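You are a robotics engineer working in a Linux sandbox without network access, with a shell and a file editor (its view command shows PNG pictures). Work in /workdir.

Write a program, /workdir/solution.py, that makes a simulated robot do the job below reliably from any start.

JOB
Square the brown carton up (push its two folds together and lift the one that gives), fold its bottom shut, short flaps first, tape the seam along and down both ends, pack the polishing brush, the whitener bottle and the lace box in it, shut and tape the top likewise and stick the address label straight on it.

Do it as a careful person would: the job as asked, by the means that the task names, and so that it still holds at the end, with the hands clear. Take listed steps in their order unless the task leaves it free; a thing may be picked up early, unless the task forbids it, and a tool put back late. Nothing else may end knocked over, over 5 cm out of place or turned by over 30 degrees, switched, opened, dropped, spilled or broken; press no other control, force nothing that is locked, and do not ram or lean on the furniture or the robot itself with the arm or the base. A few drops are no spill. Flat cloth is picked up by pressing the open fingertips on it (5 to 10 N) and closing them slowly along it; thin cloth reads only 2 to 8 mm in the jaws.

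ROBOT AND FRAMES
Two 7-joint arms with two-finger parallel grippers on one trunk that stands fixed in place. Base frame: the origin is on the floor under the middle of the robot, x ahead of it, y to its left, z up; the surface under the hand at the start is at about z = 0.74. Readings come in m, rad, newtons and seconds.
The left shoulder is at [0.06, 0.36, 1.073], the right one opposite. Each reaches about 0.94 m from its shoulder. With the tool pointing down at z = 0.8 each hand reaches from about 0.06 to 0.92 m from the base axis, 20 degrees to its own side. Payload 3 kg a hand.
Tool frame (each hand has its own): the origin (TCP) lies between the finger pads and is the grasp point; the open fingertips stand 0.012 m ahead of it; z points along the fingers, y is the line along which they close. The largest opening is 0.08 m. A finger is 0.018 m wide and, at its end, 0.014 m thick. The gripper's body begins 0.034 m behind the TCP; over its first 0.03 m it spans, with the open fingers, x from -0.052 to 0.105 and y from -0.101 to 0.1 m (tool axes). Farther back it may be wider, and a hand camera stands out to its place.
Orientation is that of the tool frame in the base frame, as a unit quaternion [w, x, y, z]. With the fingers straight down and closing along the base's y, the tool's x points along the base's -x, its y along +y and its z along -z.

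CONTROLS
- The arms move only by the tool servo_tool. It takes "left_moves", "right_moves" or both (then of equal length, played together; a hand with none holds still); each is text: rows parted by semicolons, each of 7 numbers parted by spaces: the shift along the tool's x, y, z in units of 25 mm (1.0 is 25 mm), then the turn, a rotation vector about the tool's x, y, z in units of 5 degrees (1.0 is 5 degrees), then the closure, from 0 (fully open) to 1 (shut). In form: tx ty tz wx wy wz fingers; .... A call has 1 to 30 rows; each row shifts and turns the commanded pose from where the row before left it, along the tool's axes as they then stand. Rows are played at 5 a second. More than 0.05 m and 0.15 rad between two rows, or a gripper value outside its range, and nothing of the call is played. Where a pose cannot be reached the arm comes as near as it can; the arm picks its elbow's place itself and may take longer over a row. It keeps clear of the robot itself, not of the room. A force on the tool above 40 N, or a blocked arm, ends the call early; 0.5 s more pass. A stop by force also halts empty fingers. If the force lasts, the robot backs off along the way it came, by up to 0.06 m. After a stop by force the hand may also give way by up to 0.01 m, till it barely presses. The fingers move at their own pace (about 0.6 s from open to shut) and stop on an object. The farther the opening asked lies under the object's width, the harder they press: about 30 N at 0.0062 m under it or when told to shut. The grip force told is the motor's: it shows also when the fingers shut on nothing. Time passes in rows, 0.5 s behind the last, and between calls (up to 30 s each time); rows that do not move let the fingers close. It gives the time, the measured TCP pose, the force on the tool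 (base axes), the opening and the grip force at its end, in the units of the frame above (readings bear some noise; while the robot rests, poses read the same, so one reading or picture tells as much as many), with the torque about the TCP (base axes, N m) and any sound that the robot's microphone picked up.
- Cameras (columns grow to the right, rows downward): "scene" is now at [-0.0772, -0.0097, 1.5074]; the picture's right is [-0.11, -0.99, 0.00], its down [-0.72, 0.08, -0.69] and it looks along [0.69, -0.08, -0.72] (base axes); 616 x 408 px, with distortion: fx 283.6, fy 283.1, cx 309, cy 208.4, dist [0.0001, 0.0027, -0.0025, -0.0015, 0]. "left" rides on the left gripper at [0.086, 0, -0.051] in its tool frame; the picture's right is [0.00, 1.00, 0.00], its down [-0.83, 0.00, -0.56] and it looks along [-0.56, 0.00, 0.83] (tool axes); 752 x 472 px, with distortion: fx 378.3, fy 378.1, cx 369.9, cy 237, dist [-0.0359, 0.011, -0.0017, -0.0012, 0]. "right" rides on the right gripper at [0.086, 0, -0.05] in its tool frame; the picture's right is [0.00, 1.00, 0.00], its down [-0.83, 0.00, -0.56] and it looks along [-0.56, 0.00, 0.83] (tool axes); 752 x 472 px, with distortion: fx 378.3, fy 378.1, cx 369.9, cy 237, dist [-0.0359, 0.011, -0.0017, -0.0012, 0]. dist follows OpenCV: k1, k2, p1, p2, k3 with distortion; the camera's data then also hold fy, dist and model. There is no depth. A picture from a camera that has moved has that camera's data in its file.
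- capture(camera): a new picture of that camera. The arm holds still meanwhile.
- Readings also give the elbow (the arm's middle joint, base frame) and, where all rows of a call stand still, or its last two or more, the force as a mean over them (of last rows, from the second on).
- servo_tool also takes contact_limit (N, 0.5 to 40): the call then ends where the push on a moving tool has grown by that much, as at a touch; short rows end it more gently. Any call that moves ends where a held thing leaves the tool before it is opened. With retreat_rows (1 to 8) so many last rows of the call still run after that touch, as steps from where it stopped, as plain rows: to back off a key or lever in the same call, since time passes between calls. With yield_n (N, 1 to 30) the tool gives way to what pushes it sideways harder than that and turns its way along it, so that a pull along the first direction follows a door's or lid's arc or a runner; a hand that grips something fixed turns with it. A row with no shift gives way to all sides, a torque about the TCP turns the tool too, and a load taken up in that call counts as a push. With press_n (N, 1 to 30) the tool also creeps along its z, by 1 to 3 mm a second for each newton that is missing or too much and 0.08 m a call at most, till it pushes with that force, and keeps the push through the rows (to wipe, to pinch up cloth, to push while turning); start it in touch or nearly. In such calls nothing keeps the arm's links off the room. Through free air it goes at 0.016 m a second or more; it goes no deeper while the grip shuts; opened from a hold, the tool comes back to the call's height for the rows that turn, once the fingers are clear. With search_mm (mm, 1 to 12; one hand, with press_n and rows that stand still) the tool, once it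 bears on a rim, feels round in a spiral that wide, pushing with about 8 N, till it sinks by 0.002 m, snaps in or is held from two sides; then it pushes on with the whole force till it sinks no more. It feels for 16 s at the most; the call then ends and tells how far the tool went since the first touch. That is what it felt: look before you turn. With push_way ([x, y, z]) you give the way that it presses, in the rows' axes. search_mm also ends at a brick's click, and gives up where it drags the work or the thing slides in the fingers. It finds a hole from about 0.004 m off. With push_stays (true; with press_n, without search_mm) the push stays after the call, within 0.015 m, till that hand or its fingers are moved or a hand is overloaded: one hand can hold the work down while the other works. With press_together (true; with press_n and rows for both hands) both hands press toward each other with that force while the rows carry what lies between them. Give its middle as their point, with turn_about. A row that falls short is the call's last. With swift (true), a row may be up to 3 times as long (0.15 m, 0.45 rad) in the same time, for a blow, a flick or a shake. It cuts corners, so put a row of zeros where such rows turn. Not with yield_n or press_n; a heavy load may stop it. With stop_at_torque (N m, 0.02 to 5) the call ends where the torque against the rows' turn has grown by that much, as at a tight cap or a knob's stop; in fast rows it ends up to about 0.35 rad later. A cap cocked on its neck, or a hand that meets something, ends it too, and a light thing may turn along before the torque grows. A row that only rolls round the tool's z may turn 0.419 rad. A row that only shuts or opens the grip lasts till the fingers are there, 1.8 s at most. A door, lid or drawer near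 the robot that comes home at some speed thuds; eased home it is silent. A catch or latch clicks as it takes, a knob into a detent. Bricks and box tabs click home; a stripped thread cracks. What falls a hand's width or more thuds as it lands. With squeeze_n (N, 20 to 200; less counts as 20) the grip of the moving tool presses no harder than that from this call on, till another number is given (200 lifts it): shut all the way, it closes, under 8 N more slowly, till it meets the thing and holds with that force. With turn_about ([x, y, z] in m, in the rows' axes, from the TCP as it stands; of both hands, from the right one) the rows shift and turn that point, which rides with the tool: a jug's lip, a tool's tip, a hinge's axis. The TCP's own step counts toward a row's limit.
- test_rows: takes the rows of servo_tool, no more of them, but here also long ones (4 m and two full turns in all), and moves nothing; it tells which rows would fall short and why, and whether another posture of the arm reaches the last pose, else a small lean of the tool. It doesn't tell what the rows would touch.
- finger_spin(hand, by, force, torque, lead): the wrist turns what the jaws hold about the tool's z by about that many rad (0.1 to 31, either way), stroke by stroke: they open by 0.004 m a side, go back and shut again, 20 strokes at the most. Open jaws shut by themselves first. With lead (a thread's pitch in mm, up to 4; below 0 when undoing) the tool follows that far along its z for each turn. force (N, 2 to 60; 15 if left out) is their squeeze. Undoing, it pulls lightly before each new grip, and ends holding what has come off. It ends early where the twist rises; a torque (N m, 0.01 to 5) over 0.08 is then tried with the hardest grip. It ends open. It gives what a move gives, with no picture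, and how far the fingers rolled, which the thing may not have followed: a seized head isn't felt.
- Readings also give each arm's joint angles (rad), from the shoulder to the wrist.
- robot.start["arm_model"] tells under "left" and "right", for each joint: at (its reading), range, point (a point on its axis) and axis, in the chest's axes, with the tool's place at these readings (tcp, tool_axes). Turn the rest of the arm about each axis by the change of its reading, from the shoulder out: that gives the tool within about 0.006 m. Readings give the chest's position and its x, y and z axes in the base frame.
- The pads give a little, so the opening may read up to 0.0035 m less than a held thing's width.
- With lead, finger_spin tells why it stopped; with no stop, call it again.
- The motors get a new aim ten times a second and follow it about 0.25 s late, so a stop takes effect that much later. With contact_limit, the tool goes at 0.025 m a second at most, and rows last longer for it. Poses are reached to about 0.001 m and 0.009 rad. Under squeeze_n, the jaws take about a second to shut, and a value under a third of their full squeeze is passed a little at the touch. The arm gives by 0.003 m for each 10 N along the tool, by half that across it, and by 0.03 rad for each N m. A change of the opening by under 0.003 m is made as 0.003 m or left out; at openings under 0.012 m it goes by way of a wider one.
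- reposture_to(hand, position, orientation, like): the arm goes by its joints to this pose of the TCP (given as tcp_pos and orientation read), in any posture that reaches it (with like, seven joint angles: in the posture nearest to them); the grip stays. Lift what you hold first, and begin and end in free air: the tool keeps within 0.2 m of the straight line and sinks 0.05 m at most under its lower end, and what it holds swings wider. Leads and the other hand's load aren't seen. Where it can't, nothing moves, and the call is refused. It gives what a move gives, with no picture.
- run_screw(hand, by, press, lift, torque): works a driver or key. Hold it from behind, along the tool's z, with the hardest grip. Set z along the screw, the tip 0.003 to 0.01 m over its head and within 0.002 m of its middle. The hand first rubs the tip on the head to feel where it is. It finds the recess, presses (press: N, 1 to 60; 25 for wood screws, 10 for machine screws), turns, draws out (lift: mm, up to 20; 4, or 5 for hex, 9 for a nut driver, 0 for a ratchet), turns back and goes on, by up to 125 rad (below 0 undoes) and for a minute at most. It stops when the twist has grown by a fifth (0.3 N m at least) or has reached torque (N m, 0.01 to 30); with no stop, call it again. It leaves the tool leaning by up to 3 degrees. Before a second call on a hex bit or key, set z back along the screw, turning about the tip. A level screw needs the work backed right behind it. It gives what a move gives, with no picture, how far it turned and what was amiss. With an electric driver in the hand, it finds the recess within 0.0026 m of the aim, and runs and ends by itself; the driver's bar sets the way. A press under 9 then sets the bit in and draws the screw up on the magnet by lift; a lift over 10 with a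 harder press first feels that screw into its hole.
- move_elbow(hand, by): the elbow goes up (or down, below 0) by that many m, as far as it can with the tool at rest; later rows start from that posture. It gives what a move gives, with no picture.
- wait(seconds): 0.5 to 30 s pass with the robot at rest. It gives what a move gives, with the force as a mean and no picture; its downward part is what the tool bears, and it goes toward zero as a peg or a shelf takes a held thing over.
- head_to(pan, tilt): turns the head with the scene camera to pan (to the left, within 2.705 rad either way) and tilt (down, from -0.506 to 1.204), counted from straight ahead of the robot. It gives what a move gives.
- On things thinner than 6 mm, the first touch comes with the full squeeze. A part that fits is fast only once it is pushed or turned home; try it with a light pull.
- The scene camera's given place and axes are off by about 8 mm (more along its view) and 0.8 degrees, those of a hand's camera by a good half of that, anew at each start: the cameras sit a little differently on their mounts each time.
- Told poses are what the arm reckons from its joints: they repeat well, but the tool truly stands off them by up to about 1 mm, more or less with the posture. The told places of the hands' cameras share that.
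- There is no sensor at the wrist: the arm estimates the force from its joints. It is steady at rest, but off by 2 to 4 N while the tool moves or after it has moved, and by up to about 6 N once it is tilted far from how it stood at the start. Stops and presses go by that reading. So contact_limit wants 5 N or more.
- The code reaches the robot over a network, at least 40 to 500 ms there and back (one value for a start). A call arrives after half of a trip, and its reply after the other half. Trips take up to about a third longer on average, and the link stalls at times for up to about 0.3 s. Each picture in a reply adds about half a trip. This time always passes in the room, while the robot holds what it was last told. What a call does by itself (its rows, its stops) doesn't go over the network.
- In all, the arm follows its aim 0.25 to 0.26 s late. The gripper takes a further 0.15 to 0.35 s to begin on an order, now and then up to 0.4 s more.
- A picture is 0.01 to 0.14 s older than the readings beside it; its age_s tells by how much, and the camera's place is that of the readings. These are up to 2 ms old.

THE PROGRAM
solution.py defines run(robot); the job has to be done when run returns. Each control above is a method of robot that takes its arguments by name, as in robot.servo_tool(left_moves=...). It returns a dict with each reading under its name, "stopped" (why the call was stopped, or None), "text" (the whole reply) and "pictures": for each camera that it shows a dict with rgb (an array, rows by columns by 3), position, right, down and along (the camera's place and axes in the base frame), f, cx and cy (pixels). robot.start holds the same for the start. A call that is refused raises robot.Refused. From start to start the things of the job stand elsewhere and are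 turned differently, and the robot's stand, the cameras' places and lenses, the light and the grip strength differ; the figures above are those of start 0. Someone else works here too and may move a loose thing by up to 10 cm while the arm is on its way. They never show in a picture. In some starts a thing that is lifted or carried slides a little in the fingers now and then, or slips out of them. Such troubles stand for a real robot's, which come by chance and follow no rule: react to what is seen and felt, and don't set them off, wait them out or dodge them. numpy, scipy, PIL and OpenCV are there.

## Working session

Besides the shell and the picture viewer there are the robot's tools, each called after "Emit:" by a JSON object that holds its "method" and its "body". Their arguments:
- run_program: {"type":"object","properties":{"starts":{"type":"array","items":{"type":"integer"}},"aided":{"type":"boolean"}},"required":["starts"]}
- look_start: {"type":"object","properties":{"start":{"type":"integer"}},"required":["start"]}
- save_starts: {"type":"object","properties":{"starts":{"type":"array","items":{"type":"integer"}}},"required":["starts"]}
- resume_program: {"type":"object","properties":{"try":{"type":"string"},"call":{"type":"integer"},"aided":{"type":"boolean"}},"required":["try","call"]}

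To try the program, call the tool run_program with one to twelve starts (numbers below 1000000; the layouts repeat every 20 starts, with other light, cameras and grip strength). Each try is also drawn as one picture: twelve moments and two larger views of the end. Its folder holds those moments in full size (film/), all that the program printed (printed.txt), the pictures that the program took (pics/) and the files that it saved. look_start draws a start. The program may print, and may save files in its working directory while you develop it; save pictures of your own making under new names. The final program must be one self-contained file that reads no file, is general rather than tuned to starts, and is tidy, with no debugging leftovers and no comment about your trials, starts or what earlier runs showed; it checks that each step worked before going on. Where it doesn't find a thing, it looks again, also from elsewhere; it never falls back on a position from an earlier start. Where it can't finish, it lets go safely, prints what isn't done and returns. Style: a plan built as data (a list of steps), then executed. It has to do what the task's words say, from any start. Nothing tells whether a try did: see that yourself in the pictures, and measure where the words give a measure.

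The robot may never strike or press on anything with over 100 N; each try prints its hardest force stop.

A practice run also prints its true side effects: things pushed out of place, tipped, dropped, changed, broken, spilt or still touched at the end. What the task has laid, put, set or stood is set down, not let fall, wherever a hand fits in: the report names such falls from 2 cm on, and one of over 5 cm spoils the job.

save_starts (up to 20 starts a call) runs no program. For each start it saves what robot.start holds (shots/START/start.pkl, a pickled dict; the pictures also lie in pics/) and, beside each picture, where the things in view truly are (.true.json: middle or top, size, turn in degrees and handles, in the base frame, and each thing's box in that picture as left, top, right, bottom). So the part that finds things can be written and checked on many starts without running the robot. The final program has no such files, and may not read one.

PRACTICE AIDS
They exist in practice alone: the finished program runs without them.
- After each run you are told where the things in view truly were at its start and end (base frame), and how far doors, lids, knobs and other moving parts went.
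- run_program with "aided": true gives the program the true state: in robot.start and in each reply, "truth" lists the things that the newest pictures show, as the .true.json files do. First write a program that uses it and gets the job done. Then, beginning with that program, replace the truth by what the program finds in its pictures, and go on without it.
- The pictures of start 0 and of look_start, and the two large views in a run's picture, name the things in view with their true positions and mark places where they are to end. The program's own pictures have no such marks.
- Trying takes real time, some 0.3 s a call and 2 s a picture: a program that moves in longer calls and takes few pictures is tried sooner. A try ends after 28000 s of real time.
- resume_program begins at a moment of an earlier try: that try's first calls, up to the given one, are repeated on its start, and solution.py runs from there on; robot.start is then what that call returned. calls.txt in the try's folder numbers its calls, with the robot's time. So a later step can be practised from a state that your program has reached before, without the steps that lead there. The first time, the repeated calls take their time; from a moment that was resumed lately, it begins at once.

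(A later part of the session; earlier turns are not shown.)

```bash
cd /workdir && ls runs | tail -3 && grep -nE "^##|FAILED|REFUSED|ALL DONE|slipped|moved" runs/086_start99/log.txt | cut -c1-220 | head -70
```

```text
084_start98
085_start99
086_start99
27:## 3 need
29:## 3 make_room
31:## 3 tape_seam
43:REFUSED reposture_to {'hand': 'right', 'position': array([ 0.809, -0.34 ,  1.144]), 'orientation': array([-0.439,  0.521,  0.591,  0.432]), 'like': array([-0.542,  1.075,  0.749,  0.739,  0.67 ,  1.68 ,  1.404])} from
137:FAILED 3 tape_seam t=988 Trouble('the tape does not hold the seam') ['tape_seam:2322']
148:## 3 need
150:## 3 make_room
173:## 3 tape_seam
280:## 4 make_room
282:## 4 turn_over
309:## 5 need
311:## 5 make_room
326:## 5 pack
340:FAILED 5 pack t=1373 Trouble('stopped (right hand): the held thing left the tool; the commanded pose is now the measured one') ['pack:2424', 'begin:1663', 'take_up:1658', 'take_up:609', '<genexpr>:609']
352:## 5 need
354:## 5 make_room
356:## 5 pack
388:## 6 need
390:## 6 make_room
392:## 6 pack
403:FAILED 6 pack t=1478 Trouble('stopped in row 7 (left hand): the held thing left the tool; the commanded pose is now the measured one') ['pack:2423', 'take:1753', 'shift:458', 'move:455', 'follow:432']
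415:## 6 need
417:## 6 make_room
419:## 6 pack
427:FAILED 6 pack t=1501 Trouble('the polishing brush has been moved') ['pack:2423', 'take:1738']
435:## 6 need
437:## 6 make_room
439:## 6 pack
458:FAILED 6 pack t=1541 Trouble('the left hand felt nothing') ['pack:2422', 'slide_aside:1793', 'feel_down:491']
467:## 6 need
469:## 6 make_room
483:## 6 pack
524:FAILED 6 pack t=1653 Trouble('the arms found no free way') ['pack:2424', 'begin:1663', 'take_up:1658', 'take_up:611', 'fail:440']
541:## 6 need
543:## 6 make_room
545:## 6 pack
565:FAILED 6 pack t=1715 Trouble('stopped in row 6 (right hand): the arm was blocked (hand on something outside); the commanded pose is now the measured one') ['pack:2427', 'play:452', 'follow:432', 'fail:440']
582:## 6 need
584:## 6 make_room
586:## 6 pack
597:FAILED 6 pack t=1763 Trouble('stopped in row 5 (right hand): the held thing left the tool; the commanded pose is now the measured one') ['pack:2423', 'take:1753', 'shift:458', 'move:455', 'follow:432']
609:## 6 need
611:## 6 make_room
613:## 6 pack
641:## 7 need
643:## 7 make_room
645:## 7 pack
672:## 8 make_room
674:## 8 fold_short_flaps
693:FAILED 8 fold_short_flaps t=1921 Trouble('the short flaps do not stay down') ['fold_short_flaps:2169']
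699:## 8 make_room
701:## 8 fold_short_flaps
719:FAILED 8 fold_short_flaps t=1969 Trouble('the short flaps do not stay down') ['fold_short_flaps:2169']
725:## 8 make_room
727:## 8 fold_short_flaps
748:## 8 fold_long_flaps
770:## 9 need
772:## 9 make_room
796:## 9 tape_seam
897:## 10 need
899:## 10 make_room
911:FAILED 10 make_room t=2324 Trouble('stopped in row 2 (left hand): the held thing left the tool; the commanded pose is now the measured one') ['make_room:2254', 'carry:2092', 'play:452', 'follow:432', 'fail:440']
922:## 10 need
924:## 10 make_room
939:FAILED 10 make_room t=2387 Trouble('stopped in row 2 (left hand): the held thing left the tool; the commanded pose is now the measured one') ['make_room:2254', 'carry:2092', 'play:452', 'follow:432', 'fail:440']
950:## 10 need
952:## 10 make_room
965:FAILED 10 make_room t=2453 Trouble('stopped in row 2 (left hand): the held thing left the tool; the commanded pose is now the measured one') ['make_room:2254', 'carry:2092', 'play:452', 'follow:432', 'fail:440']
975:## 10 need
977:## 10 make_room
```

View /workdir/runs/086_start99/film.png

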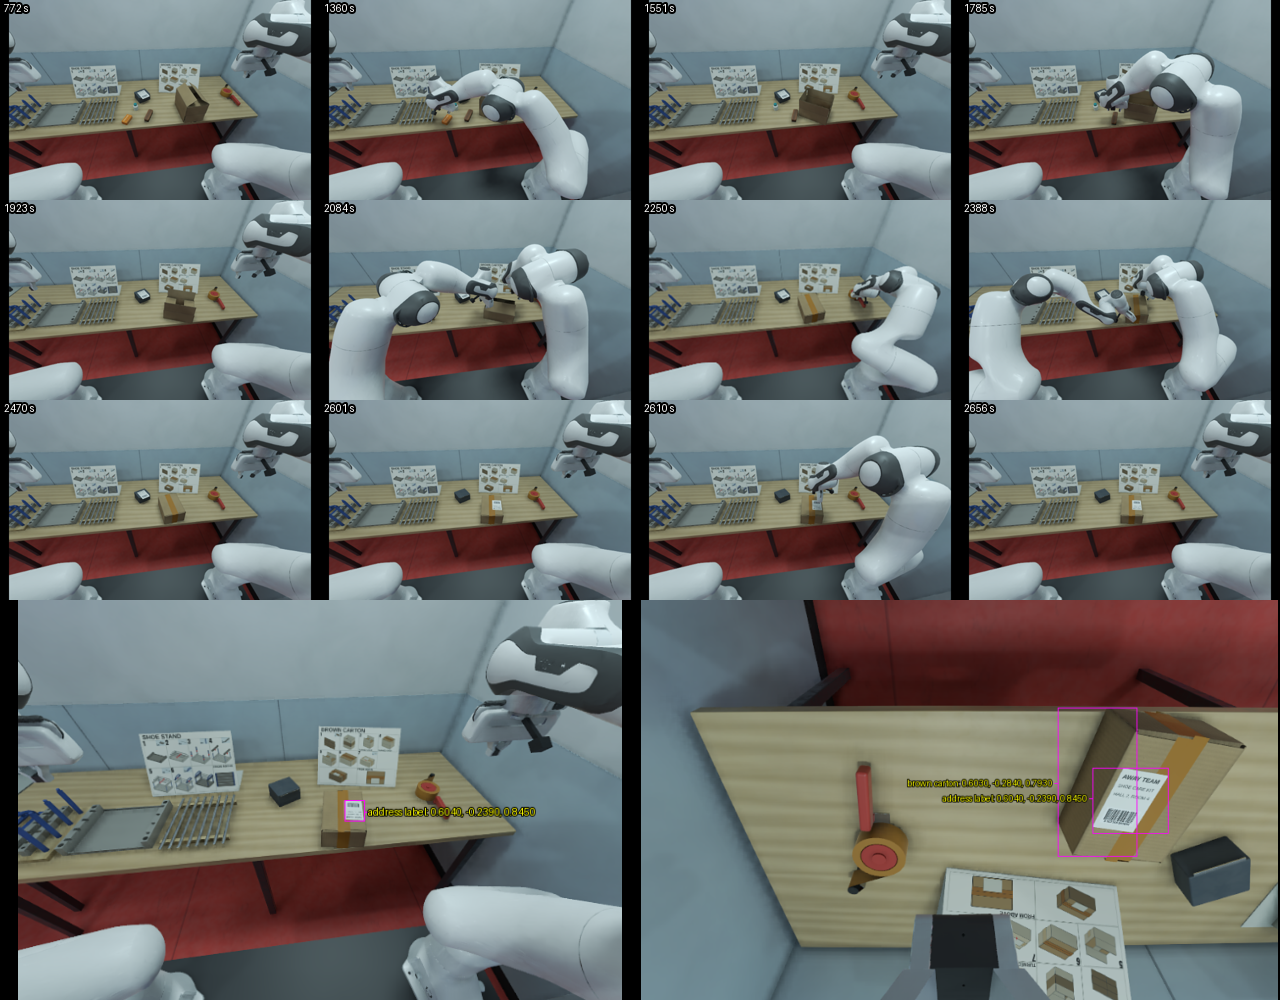

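```bash
cd /workdir && sed -n '1,175p' runs/086_start99/log.txt | cut -c1-170 | grep -vE "capture|head_to" | head -150
```

```text
774.1 servo_tool {'left_moves': 1, 'right_moves': 1} l p[0.3996, 0.5199, 1.22] F[2.2, 0.3, 0.1] g0.0/25 r p[0.4005, -0.5197, 1.2205] F[-2.8, 2.7, 0.4] g0.0/24 T[-0.28, -0
775.8 wait {'seconds': 1} l p[0.3997, 0.5199, 1.22] F[2.2, 0.2, 0.0] g0.0/24 r p[0.4005, -0.5197, 1.2204] F[-2.7, 2.9, 0.4] g0.0/24  []
776.7 reposture_to {'hand': 'left'} l p[0.3997, 0.5199, 1.22] F[2.1, 0.1, 0.1] g0.0/24 r p[0.4005, -0.5197, 1.2204] F[-2.8, 2.7, 0.4] g0.0/24  []
780.2 reposture_to {'hand': 'right'} l p[0.3998, 0.5197, 1.22] F[2.2, 0.1, -0.2] g0.0/24 r p[0.3197, -0.694, 1.2655] F[-1.1, 1.8, 1.3] g0.0/24  []
OTHER POSTURE [-0.87  0.06  0.22  1.45 -0.3   1.11 -2.14] [-0.703, 0.056, 0.047, 1.443, -0.278, 1.11, -2.149]
783.1 reposture_to {'hand': 'right'} l p[0.3998, 0.5202, 1.2199] F[1.9, -0.9, 0.7] g0.0/24 r p[0.5563, -0.7934, 1.3654] F[-0.6, 3.0, 1.0] g0.0/24  []
785.4 reposture_to {'hand': 'right'} l p[0.3996, 0.5201, 1.22] F[0.8, -0.9, 0.3] g0.0/24 r p[0.7245, -0.8103, 1.0756] F[-1.1, 2.9, 1.3] g0.0/24  []
786.3 reposture_to {'hand': 'left'} l p[0.3998, 0.5201, 1.2199] F[0.9, -0.8, 0.3] g0.0/24 r p[0.7246, -0.8106, 1.0755] F[-1.4, 2.9, 0.8] g0.0/24  []
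789.9 reposture_to {'hand': 'right'} l p[0.3998, 0.5201, 1.2199] F[-0.4, -0.8, 1.1] g0.0/24 r p[0.6899, -0.833, 0.96] F[-1.4, 2.1, 1.3] g0.0/24  []
792.6 reposture_to {'hand': 'right'} l p[0.3998, 0.5201, 1.2199] F[0.0, -1.2, 1.4] g0.0/24 r p[0.635, -0.8526, 0.8598] F[-0.8, 0.1, 1.2] g0.0/24  []
793.5 reposture_to {'hand': 'left'} l p[0.3998, 0.5201, 1.2199] F[0.0, -1.1, 1.4] g0.0/24 r p[0.6351, -0.8526, 0.86] F[-0.7, 0.3, 1.2] g0.0/25  []
793.5 test_rows {'right_moves': 6} l pNone FNone g0.0/0 r pNone FNone g0.0/0  ['every row is in reach']
795.6 servo_tool {'right_moves': 3} l p[0.3998, 0.5201, 1.2199] F[0.0, -1.1, 1.3] g0.0/24 r p[0.6351, -0.8526, 0.86] F[-0.7, 0.3, 1.1] g59.8/0 T[-0.05, -0.12, 0.09] []
800.9 servo_tool {'right_moves': 18, 'contact_limit': 10} l p[0.3997, 0.5201, 1.2199] F[-0.1, -1.2, 1.2] g0.0/24 r p[0.6355, -0.853, 0.7699] F[-2.4, 1.0, 0.2] g59.8/0 T[-
803.4 servo_tool {'right_moves': 6, 'squeeze_n': 200} l p[0.3998, 0.5201, 1.2199] F[0.1, -1.3, 1.2] g0.0/24 r p[0.6353, -0.8532, 0.7698] F[-1.8, 1.2, -0.1] g22.0/31 T[-0.
807.7 servo_tool {'right_moves': 18} l p[0.4, 0.52, 1.2199] F[0.9, -1.0, 0.9] g0.0/24 r p[0.6014, -0.6817, 0.7702] F[-0.1, 0.8, 0.2] g22.0/31 T[-0.17, 0.01, 0.03] []
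810.5 servo_tool {'right_moves': 5} l p[0.3999, 0.5201, 1.2199] F[0.9, -0.9, 1.0] g0.0/24 r p[0.6014, -0.6817, 0.7702] F[-1.7, 2.1, 0.2] g59.8/0 T[-0.19, -0.16, -0.04] []
813.7 servo_tool {'right_moves': 12} l p[0.4, 0.52, 1.22] F[1.1, -0.8, 1.1] g0.0/24 r p[0.6015, -0.682, 0.8601] F[-0.9, 1.9, -0.7] g59.8/0 T[-0.19, -0.15, -0.05] []
817.6 reposture_to {'hand': 'right'} l p[0.3998, 0.5202, 1.22] F[1.3, -1.0, 0.9] g0.0/24 r p[0.7094, -0.632, 1.076] F[-2.0, 1.4, -0.1] g59.8/0  []
818.6 reposture_to {'hand': 'left'} l p[0.4, 0.5201, 1.2199] F[1.4, -1.1, 0.7] g0.0/24 r p[0.7096, -0.6318, 1.0755] F[-2.1, 1.3, -0.3] g59.8/0  []
## 3 need
#= 3 need t=819 real 0 cpu 0 bottom up 0.6131 -0.3563 yaw 4.8 sh 88.9 fl [54. 89. 53. 89.] | [0.62, -0.442, 0.876] 6.0/90 FBF=54 RBF=94 LBF=93 BBF=54 LW=88 
## 3 make_room
#= 3 make_room t=819 real 0 cpu 0 bottom up 0.6131 -0.3563 yaw 4.8 sh 88.9 fl [54. 89. 53. 89.] | [0.62, -0.442, 0.876] 6.0/90 FBF=54 RBF=94 LBF=93 BBF=54 LW=88 
## 3 tape_seam
823.2 reposture_to {'hand': 'right'} l p[0.3999, 0.5201, 1.22] F[1.9, -0.5, -0.2] g0.0/24 r p[0.7048, -0.6925, 0.8798] F[-1.4, 0.8, 1.6] g59.8/0  []
824.1 reposture_to {'hand': 'left'} l p[0.3999, 0.5202, 1.2199] F[1.9, -0.6, -0.2] g0.0/24 r p[0.7048, -0.6924, 0.88] F[-1.5, 0.9, 1.5] g59.8/0  []
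824.1 test_rows {'right_moves': 1} l pNone FNone g0.0/0 r pNone FNone g0.0/0  ['every row is in reach']
825.7 servo_tool {'right_moves': 3} l p[0.3999, 0.5201, 1.2199] F[1.8, -0.6, -0.1] g0.0/24 r p[0.7048, -0.6924, 0.88] F[-1.4, 0.9, 1.5] g57.0/0 T[0.04, -0.2, 0.07] []
828.6 servo_tool {'right_moves': 4} l p[0.3998, 0.5203, 1.2199] F[1.9, 0.0, -0.2] g0.0/24 r p[0.7047, -0.6922, 0.8254] F[-0.7, 2.2, 1.1] g57.0/0 T[-0.16, -0.15, -0.18] []
831.7 servo_tool {'right_moves': 12, 'contact_limit': 10} l p[0.3999, 0.5202, 1.2199] F[1.8, 0.1, 0.0] g0.0/24 r p[0.7046, -0.6922, 0.7695] F[-1.1, 2.6, 1.6] g57.0/0 T[-0
834.2 servo_tool {'right_moves': 7, 'squeeze_n': 200} l p[0.4, 0.5201, 1.2199] F[1.8, -0.1, 0.1] g0.0/24 r p[0.7044, -0.6922, 0.7695] F[-0.9, 2.2, 2.0] g22.0/30 T[0.01, 0
836.5 servo_tool {'right_moves': 8} l p[0.4001, 0.5199, 1.2199] F[1.0, 0.6, 0.2] g0.0/24 r p[0.7043, -0.6922, 0.8786] F[-1.0, 2.0, -3.8] g22.0/31 T[-0.24, 0.06, -0.04] []
839.3 reposture_to {'hand': 'right'} l p[0.4, 0.5201, 1.2199] F[1.6, 0.7, -0.1] g0.0/24 r p[0.6943, -0.7392, 1.0126] F[-1.9, 2.9, -4.3] g22.0/31  []
REFUSED reposture_to {'hand': 'right', 'position': array([ 0.809, -0.34 ,  1.144]), 'orientation': array([-0.439,  0.521,  0.591,  0.432]), 'like': array([-0.542,  1.075,
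OTHER POSTURE [-0.71  0.9   0.58  0.98  0.34  1.47  0.81] [-0.682, 0.892, 0.527, 0.97, 0.377, 1.478, 0.789]
841.2 reposture_to {'hand': 'right'} l p[0.3996, 0.5203, 1.2201] F[2.2, 0.1, 0.4] g0.0/24 r p[0.7925, -0.5196, 1.0556] F[-1.2, 2.1, -5.4] g22.0/32  []
OTHER POSTURE [-0.54  1.07  0.75  0.74  0.67  1.68  1.4 ] [-0.525, 1.061, 0.698, 0.735, 0.71, 1.691, 1.391]
842.9 reposture_to {'hand': 'right'} l p[0.3996, 0.5202, 1.22] F[2.4, 0.0, 0.6] g0.0/24 r p[0.809, -0.3403, 1.1456] F[-2.5, 0.9, -5.5] g22.0/31  []
843.8 reposture_to {'hand': 'left'} l p[0.4, 0.52, 1.2199] F[2.0, 0.2, 0.5] g0.0/24 r p[0.8091, -0.3402, 1.1447] F[-2.6, 1.4, -5.3] g22.0/31  []
843.8 test_rows {'right_moves': 17} l pNone FNone g0.0/0 r pNone FNone g0.0/0  ['every row is in reach']
847.0 servo_tool {'left_moves': 4} l p[0.4004, 0.52, 1.2199] F[2.1, 0.1, 0.7] g80.1/0 r p[0.8092, -0.3401, 1.1447] F[-2.6, 1.3, -5.3] g22.0/31 T[0.12, 0.07, -0.13] []
OTHER POSTURE [ 0.46  0.13 -0.11  1.67 -0.47  1.1   0.45] [0.372, 0.127, -0.01, 1.669, -0.483, 1.11, 0.463]
849.1 reposture_to {'hand': 'left'} l p[0.6946, 0.1934, 1.2057] F[2.8, 2.6, -1.2] g80.1/0 r p[0.8091, -0.341, 1.1447] F[-2.7, 1.2, -6.3] g22.0/30  []
852.0 reposture_to {'hand': 'left'} l p[0.5278, -0.3622, 1.0306] F[1.4, 0.7, 1.0] g80.1/0 r p[0.8094, -0.3402, 1.1451] F[-2.5, 1.3, -5.4] g22.0/31  []
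852.0 test_rows {'left_moves': 3} l pNone FNone g0.0/0 r pNone FNone g0.0/0  ['every row is in reach']
854.2 servo_tool {'left_moves': 2} l p[0.5283, -0.3623, 0.9925] F[1.3, -0.1, -0.3] g80.1/0 r p[0.8093, -0.3405, 1.1451] F[-2.3, 1.7, -5.5] g22.0/31 T[0.08, 0.0, -0.24] []
857.8 servo_tool {'left_moves': 14} l p[0.5274, -0.3635, 0.9433] F[0.4, 1.0, 14.1] g58.1/0 r p[0.8091, -0.3403, 1.1453] F[-2.2, 1.7, -5.6] g22.0/31 T[0.17, -0.03, -0.2] [
860.4 servo_tool {'right_moves': 6} l p[0.5274, -0.3637, 0.9433] F[1.0, 0.4, 13.8] g58.1/0 r p[0.7896, -0.341, 1.0458] F[-2.0, 3.7, -3.4] g22.0/31 T[-0.1, 0.09, -0.13] []
861.9 servo_tool {'right_moves': 4} l p[0.5274, -0.3637, 0.9433] F[1.1, 0.1, 13.7] g58.1/0 r p[0.7801, -0.3417, 1.046] F[-2.2, 3.1, -3.5] g22.0/31 T[0.02, -0.06, 0.07] []
863.2 servo_tool {'right_moves': 3} l p[0.5274, -0.3636, 0.9433] F[0.9, 0.2, 13.8] g58.1/1 r p[0.7745, -0.3418, 1.0468] F[-2.3, 3.5, -3.8] g22.0/31 T[-0.04, 0.03, -0.15] 
864.4 servo_tool {'right_moves': 2} l p[0.5274, -0.3637, 0.9433] F[0.9, 0.3, 13.9] g58.1/0 r p[0.7728, -0.3423, 1.0465] F[-1.0, 4.0, -4.0] g22.0/30 T[-0.03, -0.36, -0.13]
865.5 servo_tool {'right_moves': 2} l p[0.5274, -0.3637, 0.9433] F[0.8, 0.3, 14.0] g58.1/0 r p[0.7713, -0.3427, 1.0467] F[1.2, 3.9, -3.6] g22.0/30 T[0.05, -0.49, -0.08] [
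866.6 servo_tool {'right_moves': 2} l p[0.5271, -0.3637, 0.9433] F[0.1, 0.7, 14.2] g58.1/0 r p[0.7694, -0.3432, 1.0468] F[2.4, 4.1, -4.1] g22.0/31 T[0.11, -0.72, -0.25] [
867.8 servo_tool {'right_moves': 2} l p[0.5272, -0.3637, 0.9433] F[0.3, 0.6, 14.1] g58.1/0 r p[0.768, -0.3429, 1.0467] F[3.1, 3.5, -4.2] g22.0/31 T[0.14, -0.8, -0.19] []
868.9 servo_tool {'right_moves': 2} l p[0.5269, -0.3637, 0.9432] F[-0.2, 0.7, 14.2] g58.1/0 r p[0.7658, -0.3434, 1.0472] F[2.9, 4.2, -4.5] g22.0/31 T[0.12, -0.9, -0.2] []
870.0 servo_tool {'right_moves': 2} l p[0.5272, -0.3637, 0.9432] F[0.2, 0.7, 13.9] g58.1/0 r p[0.7642, -0.3433, 1.0468] F[3.5, 4.4, -3.6] g22.4/31 T[0.14, -0.96, -0.2] []
871.1 servo_tool {'right_moves': 2} l p[0.5271, -0.3637, 0.9432] F[-0.1, 1.1, 14.2] g58.1/1 r p[0.7624, -0.3428, 1.0465] F[3.4, 4.4, -3.8] g22.4/31 T[0.14, -0.95, -0.15] 
872.2 servo_tool {'right_moves': 2} l p[0.527, -0.3637, 0.9432] F[0.0, 0.7, 13.9] g58.1/0 r p[0.76, -0.3438, 1.0467] F[3.2, 4.5, -3.4] g22.7/31 T[0.19, -1.0, -0.3] []
876.5 servo_tool {'right_moves': 18} l p[0.5271, -0.3638, 0.9432] F[-0.3, 0.3, 13.6] g58.1/0 r p[0.7573, -0.3436, 1.1288] F[-2.3, 3.6, -3.7] g22.0/31 T[-0.05, 0.05, -0.2]
877.7 servo_tool {'right_moves': 2} l p[0.5271, -0.3638, 0.9432] F[-0.5, 0.2, 13.5] g58.1/0 r p[0.7562, -0.3444, 1.1259] F[-1.5, 3.9, -4.2] g22.0/31 T[0.01, 0.05, 0.05] [
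879.2 servo_tool {'right_moves': 4} l p[0.5271, -0.3638, 0.9432] F[-0.5, 0.2, 13.7] g58.1/1 r p[0.7561, -0.3438, 1.1229] F[-1.2, 3.9, -4.6] g22.0/31 T[0.09, 0.01, -0.14] 
880.8 servo_tool {'right_moves': 4} l p[0.5271, -0.3638, 0.9432] F[-0.4, 0.2, 13.7] g58.1/0 r p[0.7566, -0.3447, 1.1204] F[-2.1, 3.9, -4.5] g22.0/31 T[0.13, -0.06, -0.12]
882.3 servo_tool {'right_moves': 4} l p[0.5271, -0.3638, 0.9432] F[-0.3, 0.3, 13.7] g58.1/1 r p[0.756, -0.344, 1.1172] F[-2.0, 3.4, -5.9] g22.0/31 T[0.2, 0.05, -0.09] []
883.8 servo_tool {'right_moves': 4} l p[0.5271, -0.3638, 0.9432] F[-0.4, 0.2, 13.8] g58.1/0 r p[0.7563, -0.3444, 1.114] F[-2.0, 3.4, -5.7] g22.0/31 T[0.12, 0.15, -0.2] []
885.3 servo_tool {'right_moves': 4} l p[0.5271, -0.3637, 0.9432] F[0.0, -0.2, 13.4] g58.4/0 r p[0.7566, -0.3445, 1.1139] F[-1.7, 4.2, 1.5] g22.0/31 T[0.11, 0.3, -0.26] ['
886.8 servo_tool {'right_moves': 4} l p[0.5271, -0.3637, 0.9432] F[0.3, 0.0, 13.1] g58.1/0 r p[0.7565, -0.3443, 1.1138] F[-0.5, 3.9, 8.4] g22.0/31 T[0.07, 0.15, -0.14] []
889.9 servo_tool {'right_moves': 12} l p[0.5271, -0.3634, 0.9431] F[0.6, -0.1, 13.4] g58.1/1 r p[0.6828, -0.3503, 1.1158] F[-0.9, 3.3, 13.5] g22.0/31 T[0.13, -0.17, -0.25
891.8 servo_tool {'left_moves': 5} l p[0.5279, -0.362, 1.0306] F[2.1, -1.3, 0.2] g80.1/0 r p[0.6828, -0.3504, 1.1158] F[-1.3, 2.9, 13.7] g22.0/31 T[0.1, -0.18, -0.2] []
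894.6 reposture_to {'hand': 'left'} l p[0.6958, 0.1946, 1.2049] F[0.3, 0.1, 1.3] g80.1/0 r p[0.6824, -0.3506, 1.1158] F[-1.6, 2.8, 15.1] g22.0/31  []
896.7 reposture_to {'hand': 'left'} l p[0.3997, 0.5182, 1.2196] F[2.4, 0.6, 0.3] g80.1/0 r p[0.6824, -0.3508, 1.1158] F[-1.2, 2.0, 13.3] g22.0/31  []
902.8 servo_tool {'right_moves': 27} l p[0.4007, 0.5185, 1.2199] F[0.6, 0.1, 1.1] g80.1/0 r p[0.4888, -0.3677, 1.0983] F[-0.7, 2.0, 7.2] g22.4/31 T[0.27, -0.78, -0.06] ['
905.9 servo_tool {'left_moves': 4} l p[0.4001, 0.5198, 1.2197] F[0.5, -0.2, 0.5] g0.0/22 r p[0.4888, -0.3677, 1.0983] F[-1.1, 2.1, 7.5] g22.4/31 T[0.26, -0.75, -0.07] []
908.8 reposture_to {'hand': 'left'} l p[0.7491, 0.2002, 1.1885] F[1.9, 1.9, 1.5] g0.0/22 r p[0.489, -0.3674, 1.098] F[-2.5, 1.3, 8.1] g22.4/30  []
OTHER POSTURE [ 0.64  1.07  0.26  0.93 -0.39  0.39 -2.95] [0.616, 1.075, 0.298, 0.923, -0.45, 0.4, -2.93]
911.4 reposture_to {'hand': 'left'} l p[0.7012, -0.2823, 0.9942] F[1.5, 2.4, -0.9] g0.0/21 r p[0.489, -0.3674, 1.0979] F[-3.2, 1.1, 9.0] g22.4/31  []
911.4 test_rows {'left_moves': 2} l pNone FNone g0.0/0 r pNone FNone g0.0/0  ['every row is in reach']
912.8 servo_tool {'left_moves': 2} l p[0.7015, -0.2822, 0.959] F[2.0, 0.5, 1.6] g0.0/22 r p[0.489, -0.3673, 1.098] F[-3.1, 1.0, 9.2] g22.4/31 T[-0.02, -0.71, -0.26] []
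914.7 servo_tool {'left_moves': 6} l p[0.7018, -0.2829, 0.9433] F[0.5, 0.7, 11.6] g0.0/22 r p[0.489, -0.3674, 1.0979] F[-2.5, 0.7, 8.0] g22.4/31 T[-0.04, -0.76, -0.3] []
920.6 servo_tool {'right_moves': 26} l p[0.7021, -0.2827, 0.9432] F[0.5, 0.0, 9.8] g0.0/22 r p[0.3273, -0.3812, 1.024] F[-1.1, 3.1, -4.7] g22.0/31 T[0.2, 0.18, -0.15] ['h
922.0 servo_tool {'right_moves': 3} l p[0.7021, -0.2827, 0.9432] F[0.4, 0.0, 10.0] g0.0/22 r p[0.3343, -0.3801, 1.0246] F[-2.4, 2.4, -5.4] g22.0/31 T[0.25, 0.11, -0.26] [
923.3 servo_tool {'right_moves': 3} l p[0.702, -0.2827, 0.9432] F[0.4, 0.0, 10.0] g0.0/21 r p[0.3405, -0.3797, 1.0244] F[-3.1, 2.6, -6.3] g22.0/31 T[0.3, 0.08, -0.34] []
924.4 servo_tool {'right_moves': 2} l p[0.7021, -0.2827, 0.9432] F[0.4, -0.1, 10.0] g0.0/22 r p[0.3426, -0.3799, 1.0244] F[-3.4, 2.8, -6.7] g22.0/31 T[0.46, 0.16, -0.39] 
925.5 servo_tool {'right_moves': 2} l p[0.7021, -0.2827, 0.9432] F[0.4, 0.0, 9.9] g0.0/22 r p[0.3441, -0.3798, 1.0239] F[-3.4, 2.5, -6.4] g22.0/31 T[0.43, 0.09, -0.34] []
926.7 servo_tool {'right_moves': 2} l p[0.702, -0.2827, 0.9432] F[0.4, 0.1, 9.7] g0.0/22 r p[0.3458, -0.379, 1.0242] F[-5.1, 3.0, -6.5] g22.0/31 T[0.22, 0.38, -0.42] []
927.8 servo_tool {'right_moves': 2} l p[0.702, -0.2827, 0.9433] F[0.4, 0.1, 9.9] g0.0/22 r p[0.3477, -0.3798, 1.0242] F[-5.7, 2.5, -6.5] g22.0/31 T[0.47, 0.3, -0.29] []
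929.0 servo_tool {'right_moves': 2} l p[0.702, -0.2827, 0.9433] F[0.3, 0.2, 9.9] g0.0/22 r p[0.35, -0.3797, 1.024] F[-5.1, 2.0, -6.6] g22.0/31 T[0.38, 0.28, -0.27] []
930.1 servo_tool {'right_moves': 2} l p[0.702, -0.2827, 0.9433] F[0.3, 0.2, 10.0] g0.0/22 r p[0.3518, -0.3793, 1.0237] F[-5.0, 1.9, -7.2] g22.0/31 T[0.28, 0.35, -0.35] []
931.2 servo_tool {'right_moves': 2} l p[0.7021, -0.2827, 0.9435] F[0.4, 0.0, 10.2] g0.0/22 r p[0.3539, -0.3789, 1.0235] F[-5.9, 1.9, -6.4] g22.0/31 T[0.2, 0.41, -0.27] []
932.3 servo_tool {'right_moves': 2} l p[0.7021, -0.2827, 0.9436] F[0.5, 0.0, 10.2] g0.0/22 r p[0.3552, -0.3793, 1.024] F[-6.3, 1.7, -6.4] g22.0/31 T[0.22, 0.36, -0.24] []
933.5 servo_tool {'right_moves': 2} l p[0.7024, -0.2828, 0.944] F[0.6, 0.1, 10.7] g0.0/22 r p[0.3573, -0.3788, 1.0243] F[-6.3, 1.2, -6.6] g22.0/31 T[0.32, 0.43, -0.4] []
934.6 servo_tool {'right_moves': 2} l p[0.7024, -0.2827, 0.9442] F[0.4, 0.1, 10.7] g0.0/22 r p[0.3594, -0.3785, 1.0237] F[-6.4, 1.1, -6.9] g22.0/31 T[0.36, 0.33, -0.36] [
935.7 servo_tool {'right_moves': 2} l p[0.7024, -0.2827, 0.9443] F[0.5, 0.3, 10.7] g0.0/22 r p[0.3606, -0.3789, 1.0239] F[-7.3, 1.0, -6.5] g22.0/31 T[0.28, 0.4, -0.45] []
936.8 servo_tool {'right_moves': 2} l p[0.7027, -0.2827, 0.9446] F[0.3, 0.3, 11.2] g0.0/22 r p[0.3629, -0.378, 1.0234] F[-6.8, 1.1, -6.3] g22.0/31 T[0.22, 0.58, -0.3] []
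937.9 servo_tool {'right_moves': 2} l p[0.7028, -0.2826, 0.945] F[0.5, 0.3, 11.6] g0.0/22 r p[0.3652, -0.3778, 1.0236] F[-7.2, 0.7, -6.1] g22.0/31 T[0.27, 0.52, -0.41] []
941.8 servo_tool {'right_moves': 16} l p[0.7025, -0.2828, 0.9441] F[0.2, 0.1, 10.8] g0.0/22 r p[0.3659, -0.3787, 0.9823] F[-7.0, 1.4, -4.8] g22.0/31 T[-0.07, 0.74, -0.37]
945.1 servo_tool {'right_moves': 12} l p[0.7023, -0.2829, 0.9432] F[0.3, 0.3, 9.5] g0.0/22 r p[0.3488, -0.3797, 1.148] F[-2.3, 2.0, -4.5] g22.0/31 T[0.21, 0.0, -0.27] ['h
946.4 servo_tool {'left_moves': 3} l p[0.7018, -0.282, 0.9935] F[2.0, 0.8, -1.4] g0.0/22 r p[0.349, -0.3798, 1.1477] F[-1.7, 1.7, -4.5] g22.0/31 T[0.14, 0.05, -0.19] []
OTHER POSTURE [-1.17 -0.54  0.37  2.44  0.73  1.61 -0.14] [-1.108, -0.527, 0.323, 2.44, 0.716, 1.593, -0.119]
948.3 reposture_to {'hand': 'right'} l p[0.7017, -0.2823, 0.9938] F[2.3, 1.7, -1.2] g0.0/22 r p[0.3919, -0.5018, 1.1297] F[-2.7, 3.7, -6.3] g22.0/31  []
OTHER POSTURE [-0.91  0.08  0.29  2.06  0.3   1.08 -0.23] [-0.967, 0.079, 0.349, 2.061, 0.295, 1.08, -0.223]
950.1 reposture_to {'hand': 'right'} l p[0.7018, -0.2822, 0.9939] F[2.6, 2.2, -1.5] g0.0/22 r p[0.5322, -0.6456, 1.04] F[-0.7, 2.4, -4.9] g22.0/31  []
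952.1 reposture_to {'hand': 'right'} l p[0.702, -0.2818, 0.9939] F[1.6, 2.8, -1.5] g0.0/22 r p[0.7052, -0.6918, 0.8798] F[0.6, 1.7, -4.3] g22.0/31  []
954.9 reposture_to {'hand': 'left'} l p[0.7493, 0.1985, 1.1878] F[0.6, 0.9, -0.2] g0.0/22 r p[0.7045, -0.692, 0.8795] F[0.6, 1.9, -5.8] g22.0/31  []
957.6 reposture_to {'hand': 'left'} l p[0.4002, 0.52, 1.2202] F[1.9, -0.5, -0.1] g0.0/23 r p[0.7045, -0.692, 0.8795] F[-0.1, 1.9, -4.3] g22.0/31  []
957.6 test_rows {'right_moves': 1} l pNone FNone g0.0/0 r pNone FNone g0.0/0  ['every row is in reach']
959.7 servo_tool {'right_moves': 5} l p[0.4004, 0.52, 1.22] F[1.5, 0.4, -0.3] g0.0/22 r p[0.7039, -0.6917, 0.7901] F[-1.6, 2.4, -3.5] g22.0/31 T[-0.33, -0.02, -0.05] []
961.0 servo_tool {'right_moves': 3} l p[0.4006, 0.5199, 1.22] F[1.4, 0.5, -0.3] g0.0/22 r p[0.7042, -0.6924, 0.7772] F[-0.6, 2.2, -3.7] g22.0/31 T[-0.19, 0.04, -0.02] []
963.1 servo_tool {'right_moves': 7} l p[0.4006, 0.5198, 1.22] F[1.5, 0.5, -0.4] g0.0/22 r p[0.7038, -0.6923, 0.7698] F[-2.2, 1.9, -3.8] g22.0/31 T[-0.32, -0.26, 0.01] []
965.0 servo_tool {'right_moves': 4} l p[0.4005, 0.5199, 1.22] F[1.4, 0.4, -0.3] g0.0/22 r p[0.7038, -0.6923, 0.7698] F[-2.4, 1.7, -0.6] g58.1/0 T[-0.14, -0.27, -0.06] []
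966.7 servo_tool {'right_moves': 5} l p[0.4007, 0.5197, 1.22] F[0.6, 0.6, -0.8] g0.0/22 r p[0.7039, -0.6924, 0.8789] F[-0.2, 1.7, -0.3] g58.1/0 T[-0.06, -0.17, 0.0] []
968.6 reposture_to {'hand': 'right'} l p[0.4007, 0.5196, 1.22] F[1.1, 0.4, -0.4] g0.0/22 r p[0.5613, -0.7655, 1.1054] F[0.8, 2.9, 1.9] g58.1/0  []
970.6 reposture_to {'hand': 'right'} l p[0.4005, 0.5198, 1.2199] F[0.6, 0.6, -0.2] g0.0/22 r p[0.3385, -0.6714, 1.3499] F[-0.2, 0.6, 0.1] g58.1/0  []
972.3 reposture_to {'hand': 'right'} l p[0.4004, 0.5201, 1.22] F[1.3, 0.4, -0.7] g0.0/22 r p[0.4009, -0.5189, 1.2195] F[0.3, -0.4, -0.3] g58.1/0  []
973.2 reposture_to {'hand': 'left'} l p[0.4005, 0.5199, 1.22] F[1.2, 0.3, -0.6] g0.0/22 r p[0.4003, -0.5192, 1.2203] F[0.3, 0.0, -0.3] g58.1/0  []
975.9 reposture_to {'hand': 'right'} l p[0.4006, 0.5199, 1.22] F[0.5, -0.5, -1.1] g0.0/22 r p[0.4076, -0.6139, 1.2616] F[0.0, 2.5, 1.5] g58.1/0  []
979.2 reposture_to {'hand': 'right'} l p[0.4005, 0.52, 1.22] F[0.5, -1.1, -0.5] g0.0/22 r p[0.5349, -0.6617, 1.1003] F[-0.9, 1.1, 2.0] g58.1/0  []
981.0 reposture_to {'hand': 'right'} l p[0.4002, 0.52, 1.2197] F[-0.4, -2.7, -0.8] g0.0/22 r p[0.7564, -0.3388, 1.1218] F[-0.2, 0.2, -0.3] g58.1/0  []
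981.9 reposture_to {'hand': 'left'} l p[0.4001, 0.5198, 1.2199] F[-0.2, -2.6, -0.4] g0.0/23 r p[0.756, -0.3392, 1.1228] F[-0.4, 0.6, -0.4] g58.1/0  []
OTHER POSTURE [-0.88  0.15  1.18  1.55 -0.53  1.39 -2.83] [-0.841, 0.134, 1.129, 1.55, -0.517, 1.379, -2.838]
983.9 reposture_to {'hand': 'right'} l p[0.3999, 0.5201, 1.22] F[-0.4, -2.6, -1.1] g0.0/22 r p[0.6759, -0.303, 1.2732] F[-1.7, 1.1, 0.0] g58.1/0  []
OTHER POSTURE [-1.09 -0.57  0.63  2.5   0.7   1.13 -1.57] [-1.007, -0.55, 0.565, 2.505, 0.665, 1.094, -1.536]
986.6 reposture_to {'hand': 'right'} l p[0.4001, 0.5198, 1.2199] F[0.6, -1.6, 0.2] g0.0/22 r p[0.4698, -0.4771, 1.0915] F[-0.6, 2.3, -1.3] g58.1/0  []
987.5 reposture_to {'hand': 'left'} l p[0.4, 0.5199, 1.22] F[0.6, -1.4, 0.1] g0.0/22 r p[0.4699, -0.477, 1.0916] F[-0.8, 2.5, -1.1] g58.1/0  []
FAILED 3 tape_seam t=988 Trouble('the tape does not hold the seam') ['tape_seam:2322']
#= 3 tape_seam t=988 real 224 cpu 3 bottom up 0.6379 -0.3760 yaw 17.2 sh 90.0 fl [90. 90. 90. 90.] | [0.667, -0.459, 0.876] 19.0/90 LBF=93 LW=88 FBF=90 BBF=90 
989.2 servo_tool {'left_moves': 1, 'right_moves': 1} l p[0.4, 0.5199, 1.22] F[0.7, -1.4, 0.3] g0.0/21 r p[0.4699, -0.4769, 1.0916] F[-0.8, 2.6, -0.9] g58.1/0 T[-0.13, -0.
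990.9 wait {'seconds': 1} l p[0.4, 0.5199, 1.22] F[0.7, -1.5, 0.3] g0.0/22 r p[0.4699, -0.477, 1.0916] F[-0.8, 2.6, -1.2] g58.1/0  []
OTHER POSTURE [-1.54 -0.58  0.77  2.39  0.32  1.4  -1.96] [-1.475, -0.55, 0.719, 2.396, 0.281, 1.389, -1.927]
992.6 reposture_to {'hand': 'right'} l p[0.4001, 0.5198, 1.22] F[0.5, -1.4, 0.2] g0.0/22 r p[0.3571, -0.5958, 1.0895] F[-0.4, 1.6, 0.1] g58.1/0  []
994.6 reposture_to {'hand': 'right'} l p[0.4, 0.5199, 1.2199] F[0.0, -0.7, 0.2] g0.0/22 r p[0.3847, -0.5452, 1.1792] F[-1.5, 1.3, 0.6] g58.1/0  []
996.6 reposture_to {'hand': 'right'} l p[0.4, 0.5199, 1.2199] F[0.8, 0.0, -0.4] g0.0/22 r p[0.4004, -0.5194, 1.2201] F[-1.1, 0.4, -1.1] g58.1/0  []
997.5 reposture_to {'hand': 'left'} l p[0.4001, 0.5199, 1.22] F[0.8, -0.1, -0.4] g0.0/22 r p[0.4004, -0.5195, 1.2199] F[-1.0, 0.6, -1.2] g58.1/0  []
## 3 need
#= 3 need t=998 real 0 cpu 0 bottom up 0.6387 -0.3768 yaw 18.1 sh 90.0 fl [90. 90. 90. 90.] | [0.667, -0.459, 0.876] 19.0/90 LBF=93 LW=88 FBF=90 BBF=90 
## 3 make_room
1009.4 reposture_to {'hand': 'right'} l p[0.4001, 0.5198, 1.22] F[1.1, 0.8, -0.5] g0.0/22 r p[0.3796, -0.6155, 1.2215] F[0.0, 2.1, -0.8] g58.1/0  []
1011.5 reposture_to {'hand': 'right'} l p[0.4002, 0.5196, 1.22] F[1.0, 1.9, -0.6] g0.0/22 r p[0.5742, -0.6223, 1.0802] F[-1.4, -0.6, 0.4] g58.1/0  []
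1013.5 reposture_to {'hand': 'right'} l p[0.4003, 0.5196, 1.22] F[0.9, 1.0, -0.6] g0.0/21 r p[0.7347, -0.5809, 1.003] F[0.2, 1.7, -0.9] g58.1/0  []
1015.2 reposture_to {'hand': 'right'} l p[0.3997, 0.5205, 1.22] F[0.9, 0.2, -0.3] g0.0/22 r p[0.7748, -0.4171, 0.9975] F[-1.3, 1.8, -0.3] g58.1/0  []
OTHER POSTURE [ 0.44  0.12 -0.11  1.67 -0.17  1.2   0.18] [0.347, 0.12, -0.007, 1.669, -0.187, 1.206, 0.194]
1017.5 reposture_to {'hand': 'left'} l p[0.6643, 0.1768, 1.1842] F[-0.1, 1.9, 0.8] g0.0/22 r p[0.7749, -0.4182, 0.9974] F[-0.3, 1.7, -0.2] g58.1/0  []
1019.7 reposture_to {'hand': 'left'} l p[0.4996, -0.3339, 0.9932] F[2.8, 0.1, 0.2] g0.0/22 r p[0.7748, -0.4181, 0.9973] F[0.3, 1.4, -0.4] g58.1/0  []
1019.7 test_rows {'left_moves': 7, 'right_moves': 7} l pNone FNone g0.0/0 r pNone FNone g0.0/0  ['every row is in reach']
1022.0 servo_tool {'left_moves': 3, 'right_moves': 3} l p[0.4996, -0.3338, 0.9935] F[2.9, 0.1, -0.2] g69.6/0 r p[0.7748, -0.4174, 0.9972] F[0.3, 1.3, -0.1] g70.0/0 T[-0.2
1026.5 servo_tool {'left_moves': 16, 'right_moves': 16, 'contact_limit': 20} l p[0.4995, -0.334, 0.9136] F[2.3, -0.6, 0.9] g69.6/0 r p[0.7751, -0.4175, 0.9175] F[0.0, 1.1
1028.8 servo_tool {'left_moves': 8, 'right_moves': 8} l p[0.5148, -0.3428, 0.9143] F[-5.4, 3.1, 0.1] g70.0/1 r p[0.7593, -0.41, 0.9175] F[4.2, 1.3, -0.9] g70.3/1 T[-0.12,
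1031.1 servo_tool {'left_moves': 8, 'right_moves': 8} l p[0.5064, -0.2891, 0.9135] F[-1.9, -0.4, 0.2] g70.0/1 r p[0.7187, -0.4286, 0.9176] F[3.5, 1.0, -0.4] g70.3/1 T[-0.
1032.7 servo_tool {'left_moves': 4, 'right_moves': 4} l p[0.4951, -0.2763, 0.9137] F[0.3, 0.6, -0.5] g69.6/0 r p[0.7301, -0.441, 0.9178] F[-0.4, 1.5, 1.2] g70.0/0 T[-0.27
1033.8 servo_tool {'left_moves': 2, 'right_moves': 2} l p[0.4951, -0.2763, 0.9929] F[1.6, 0.4, 0.3] g69.6/0 r p[0.7308, -0.4415, 0.998] F[-0.9, 1.4, -1.2] g70.0/0 T[-0.17
```

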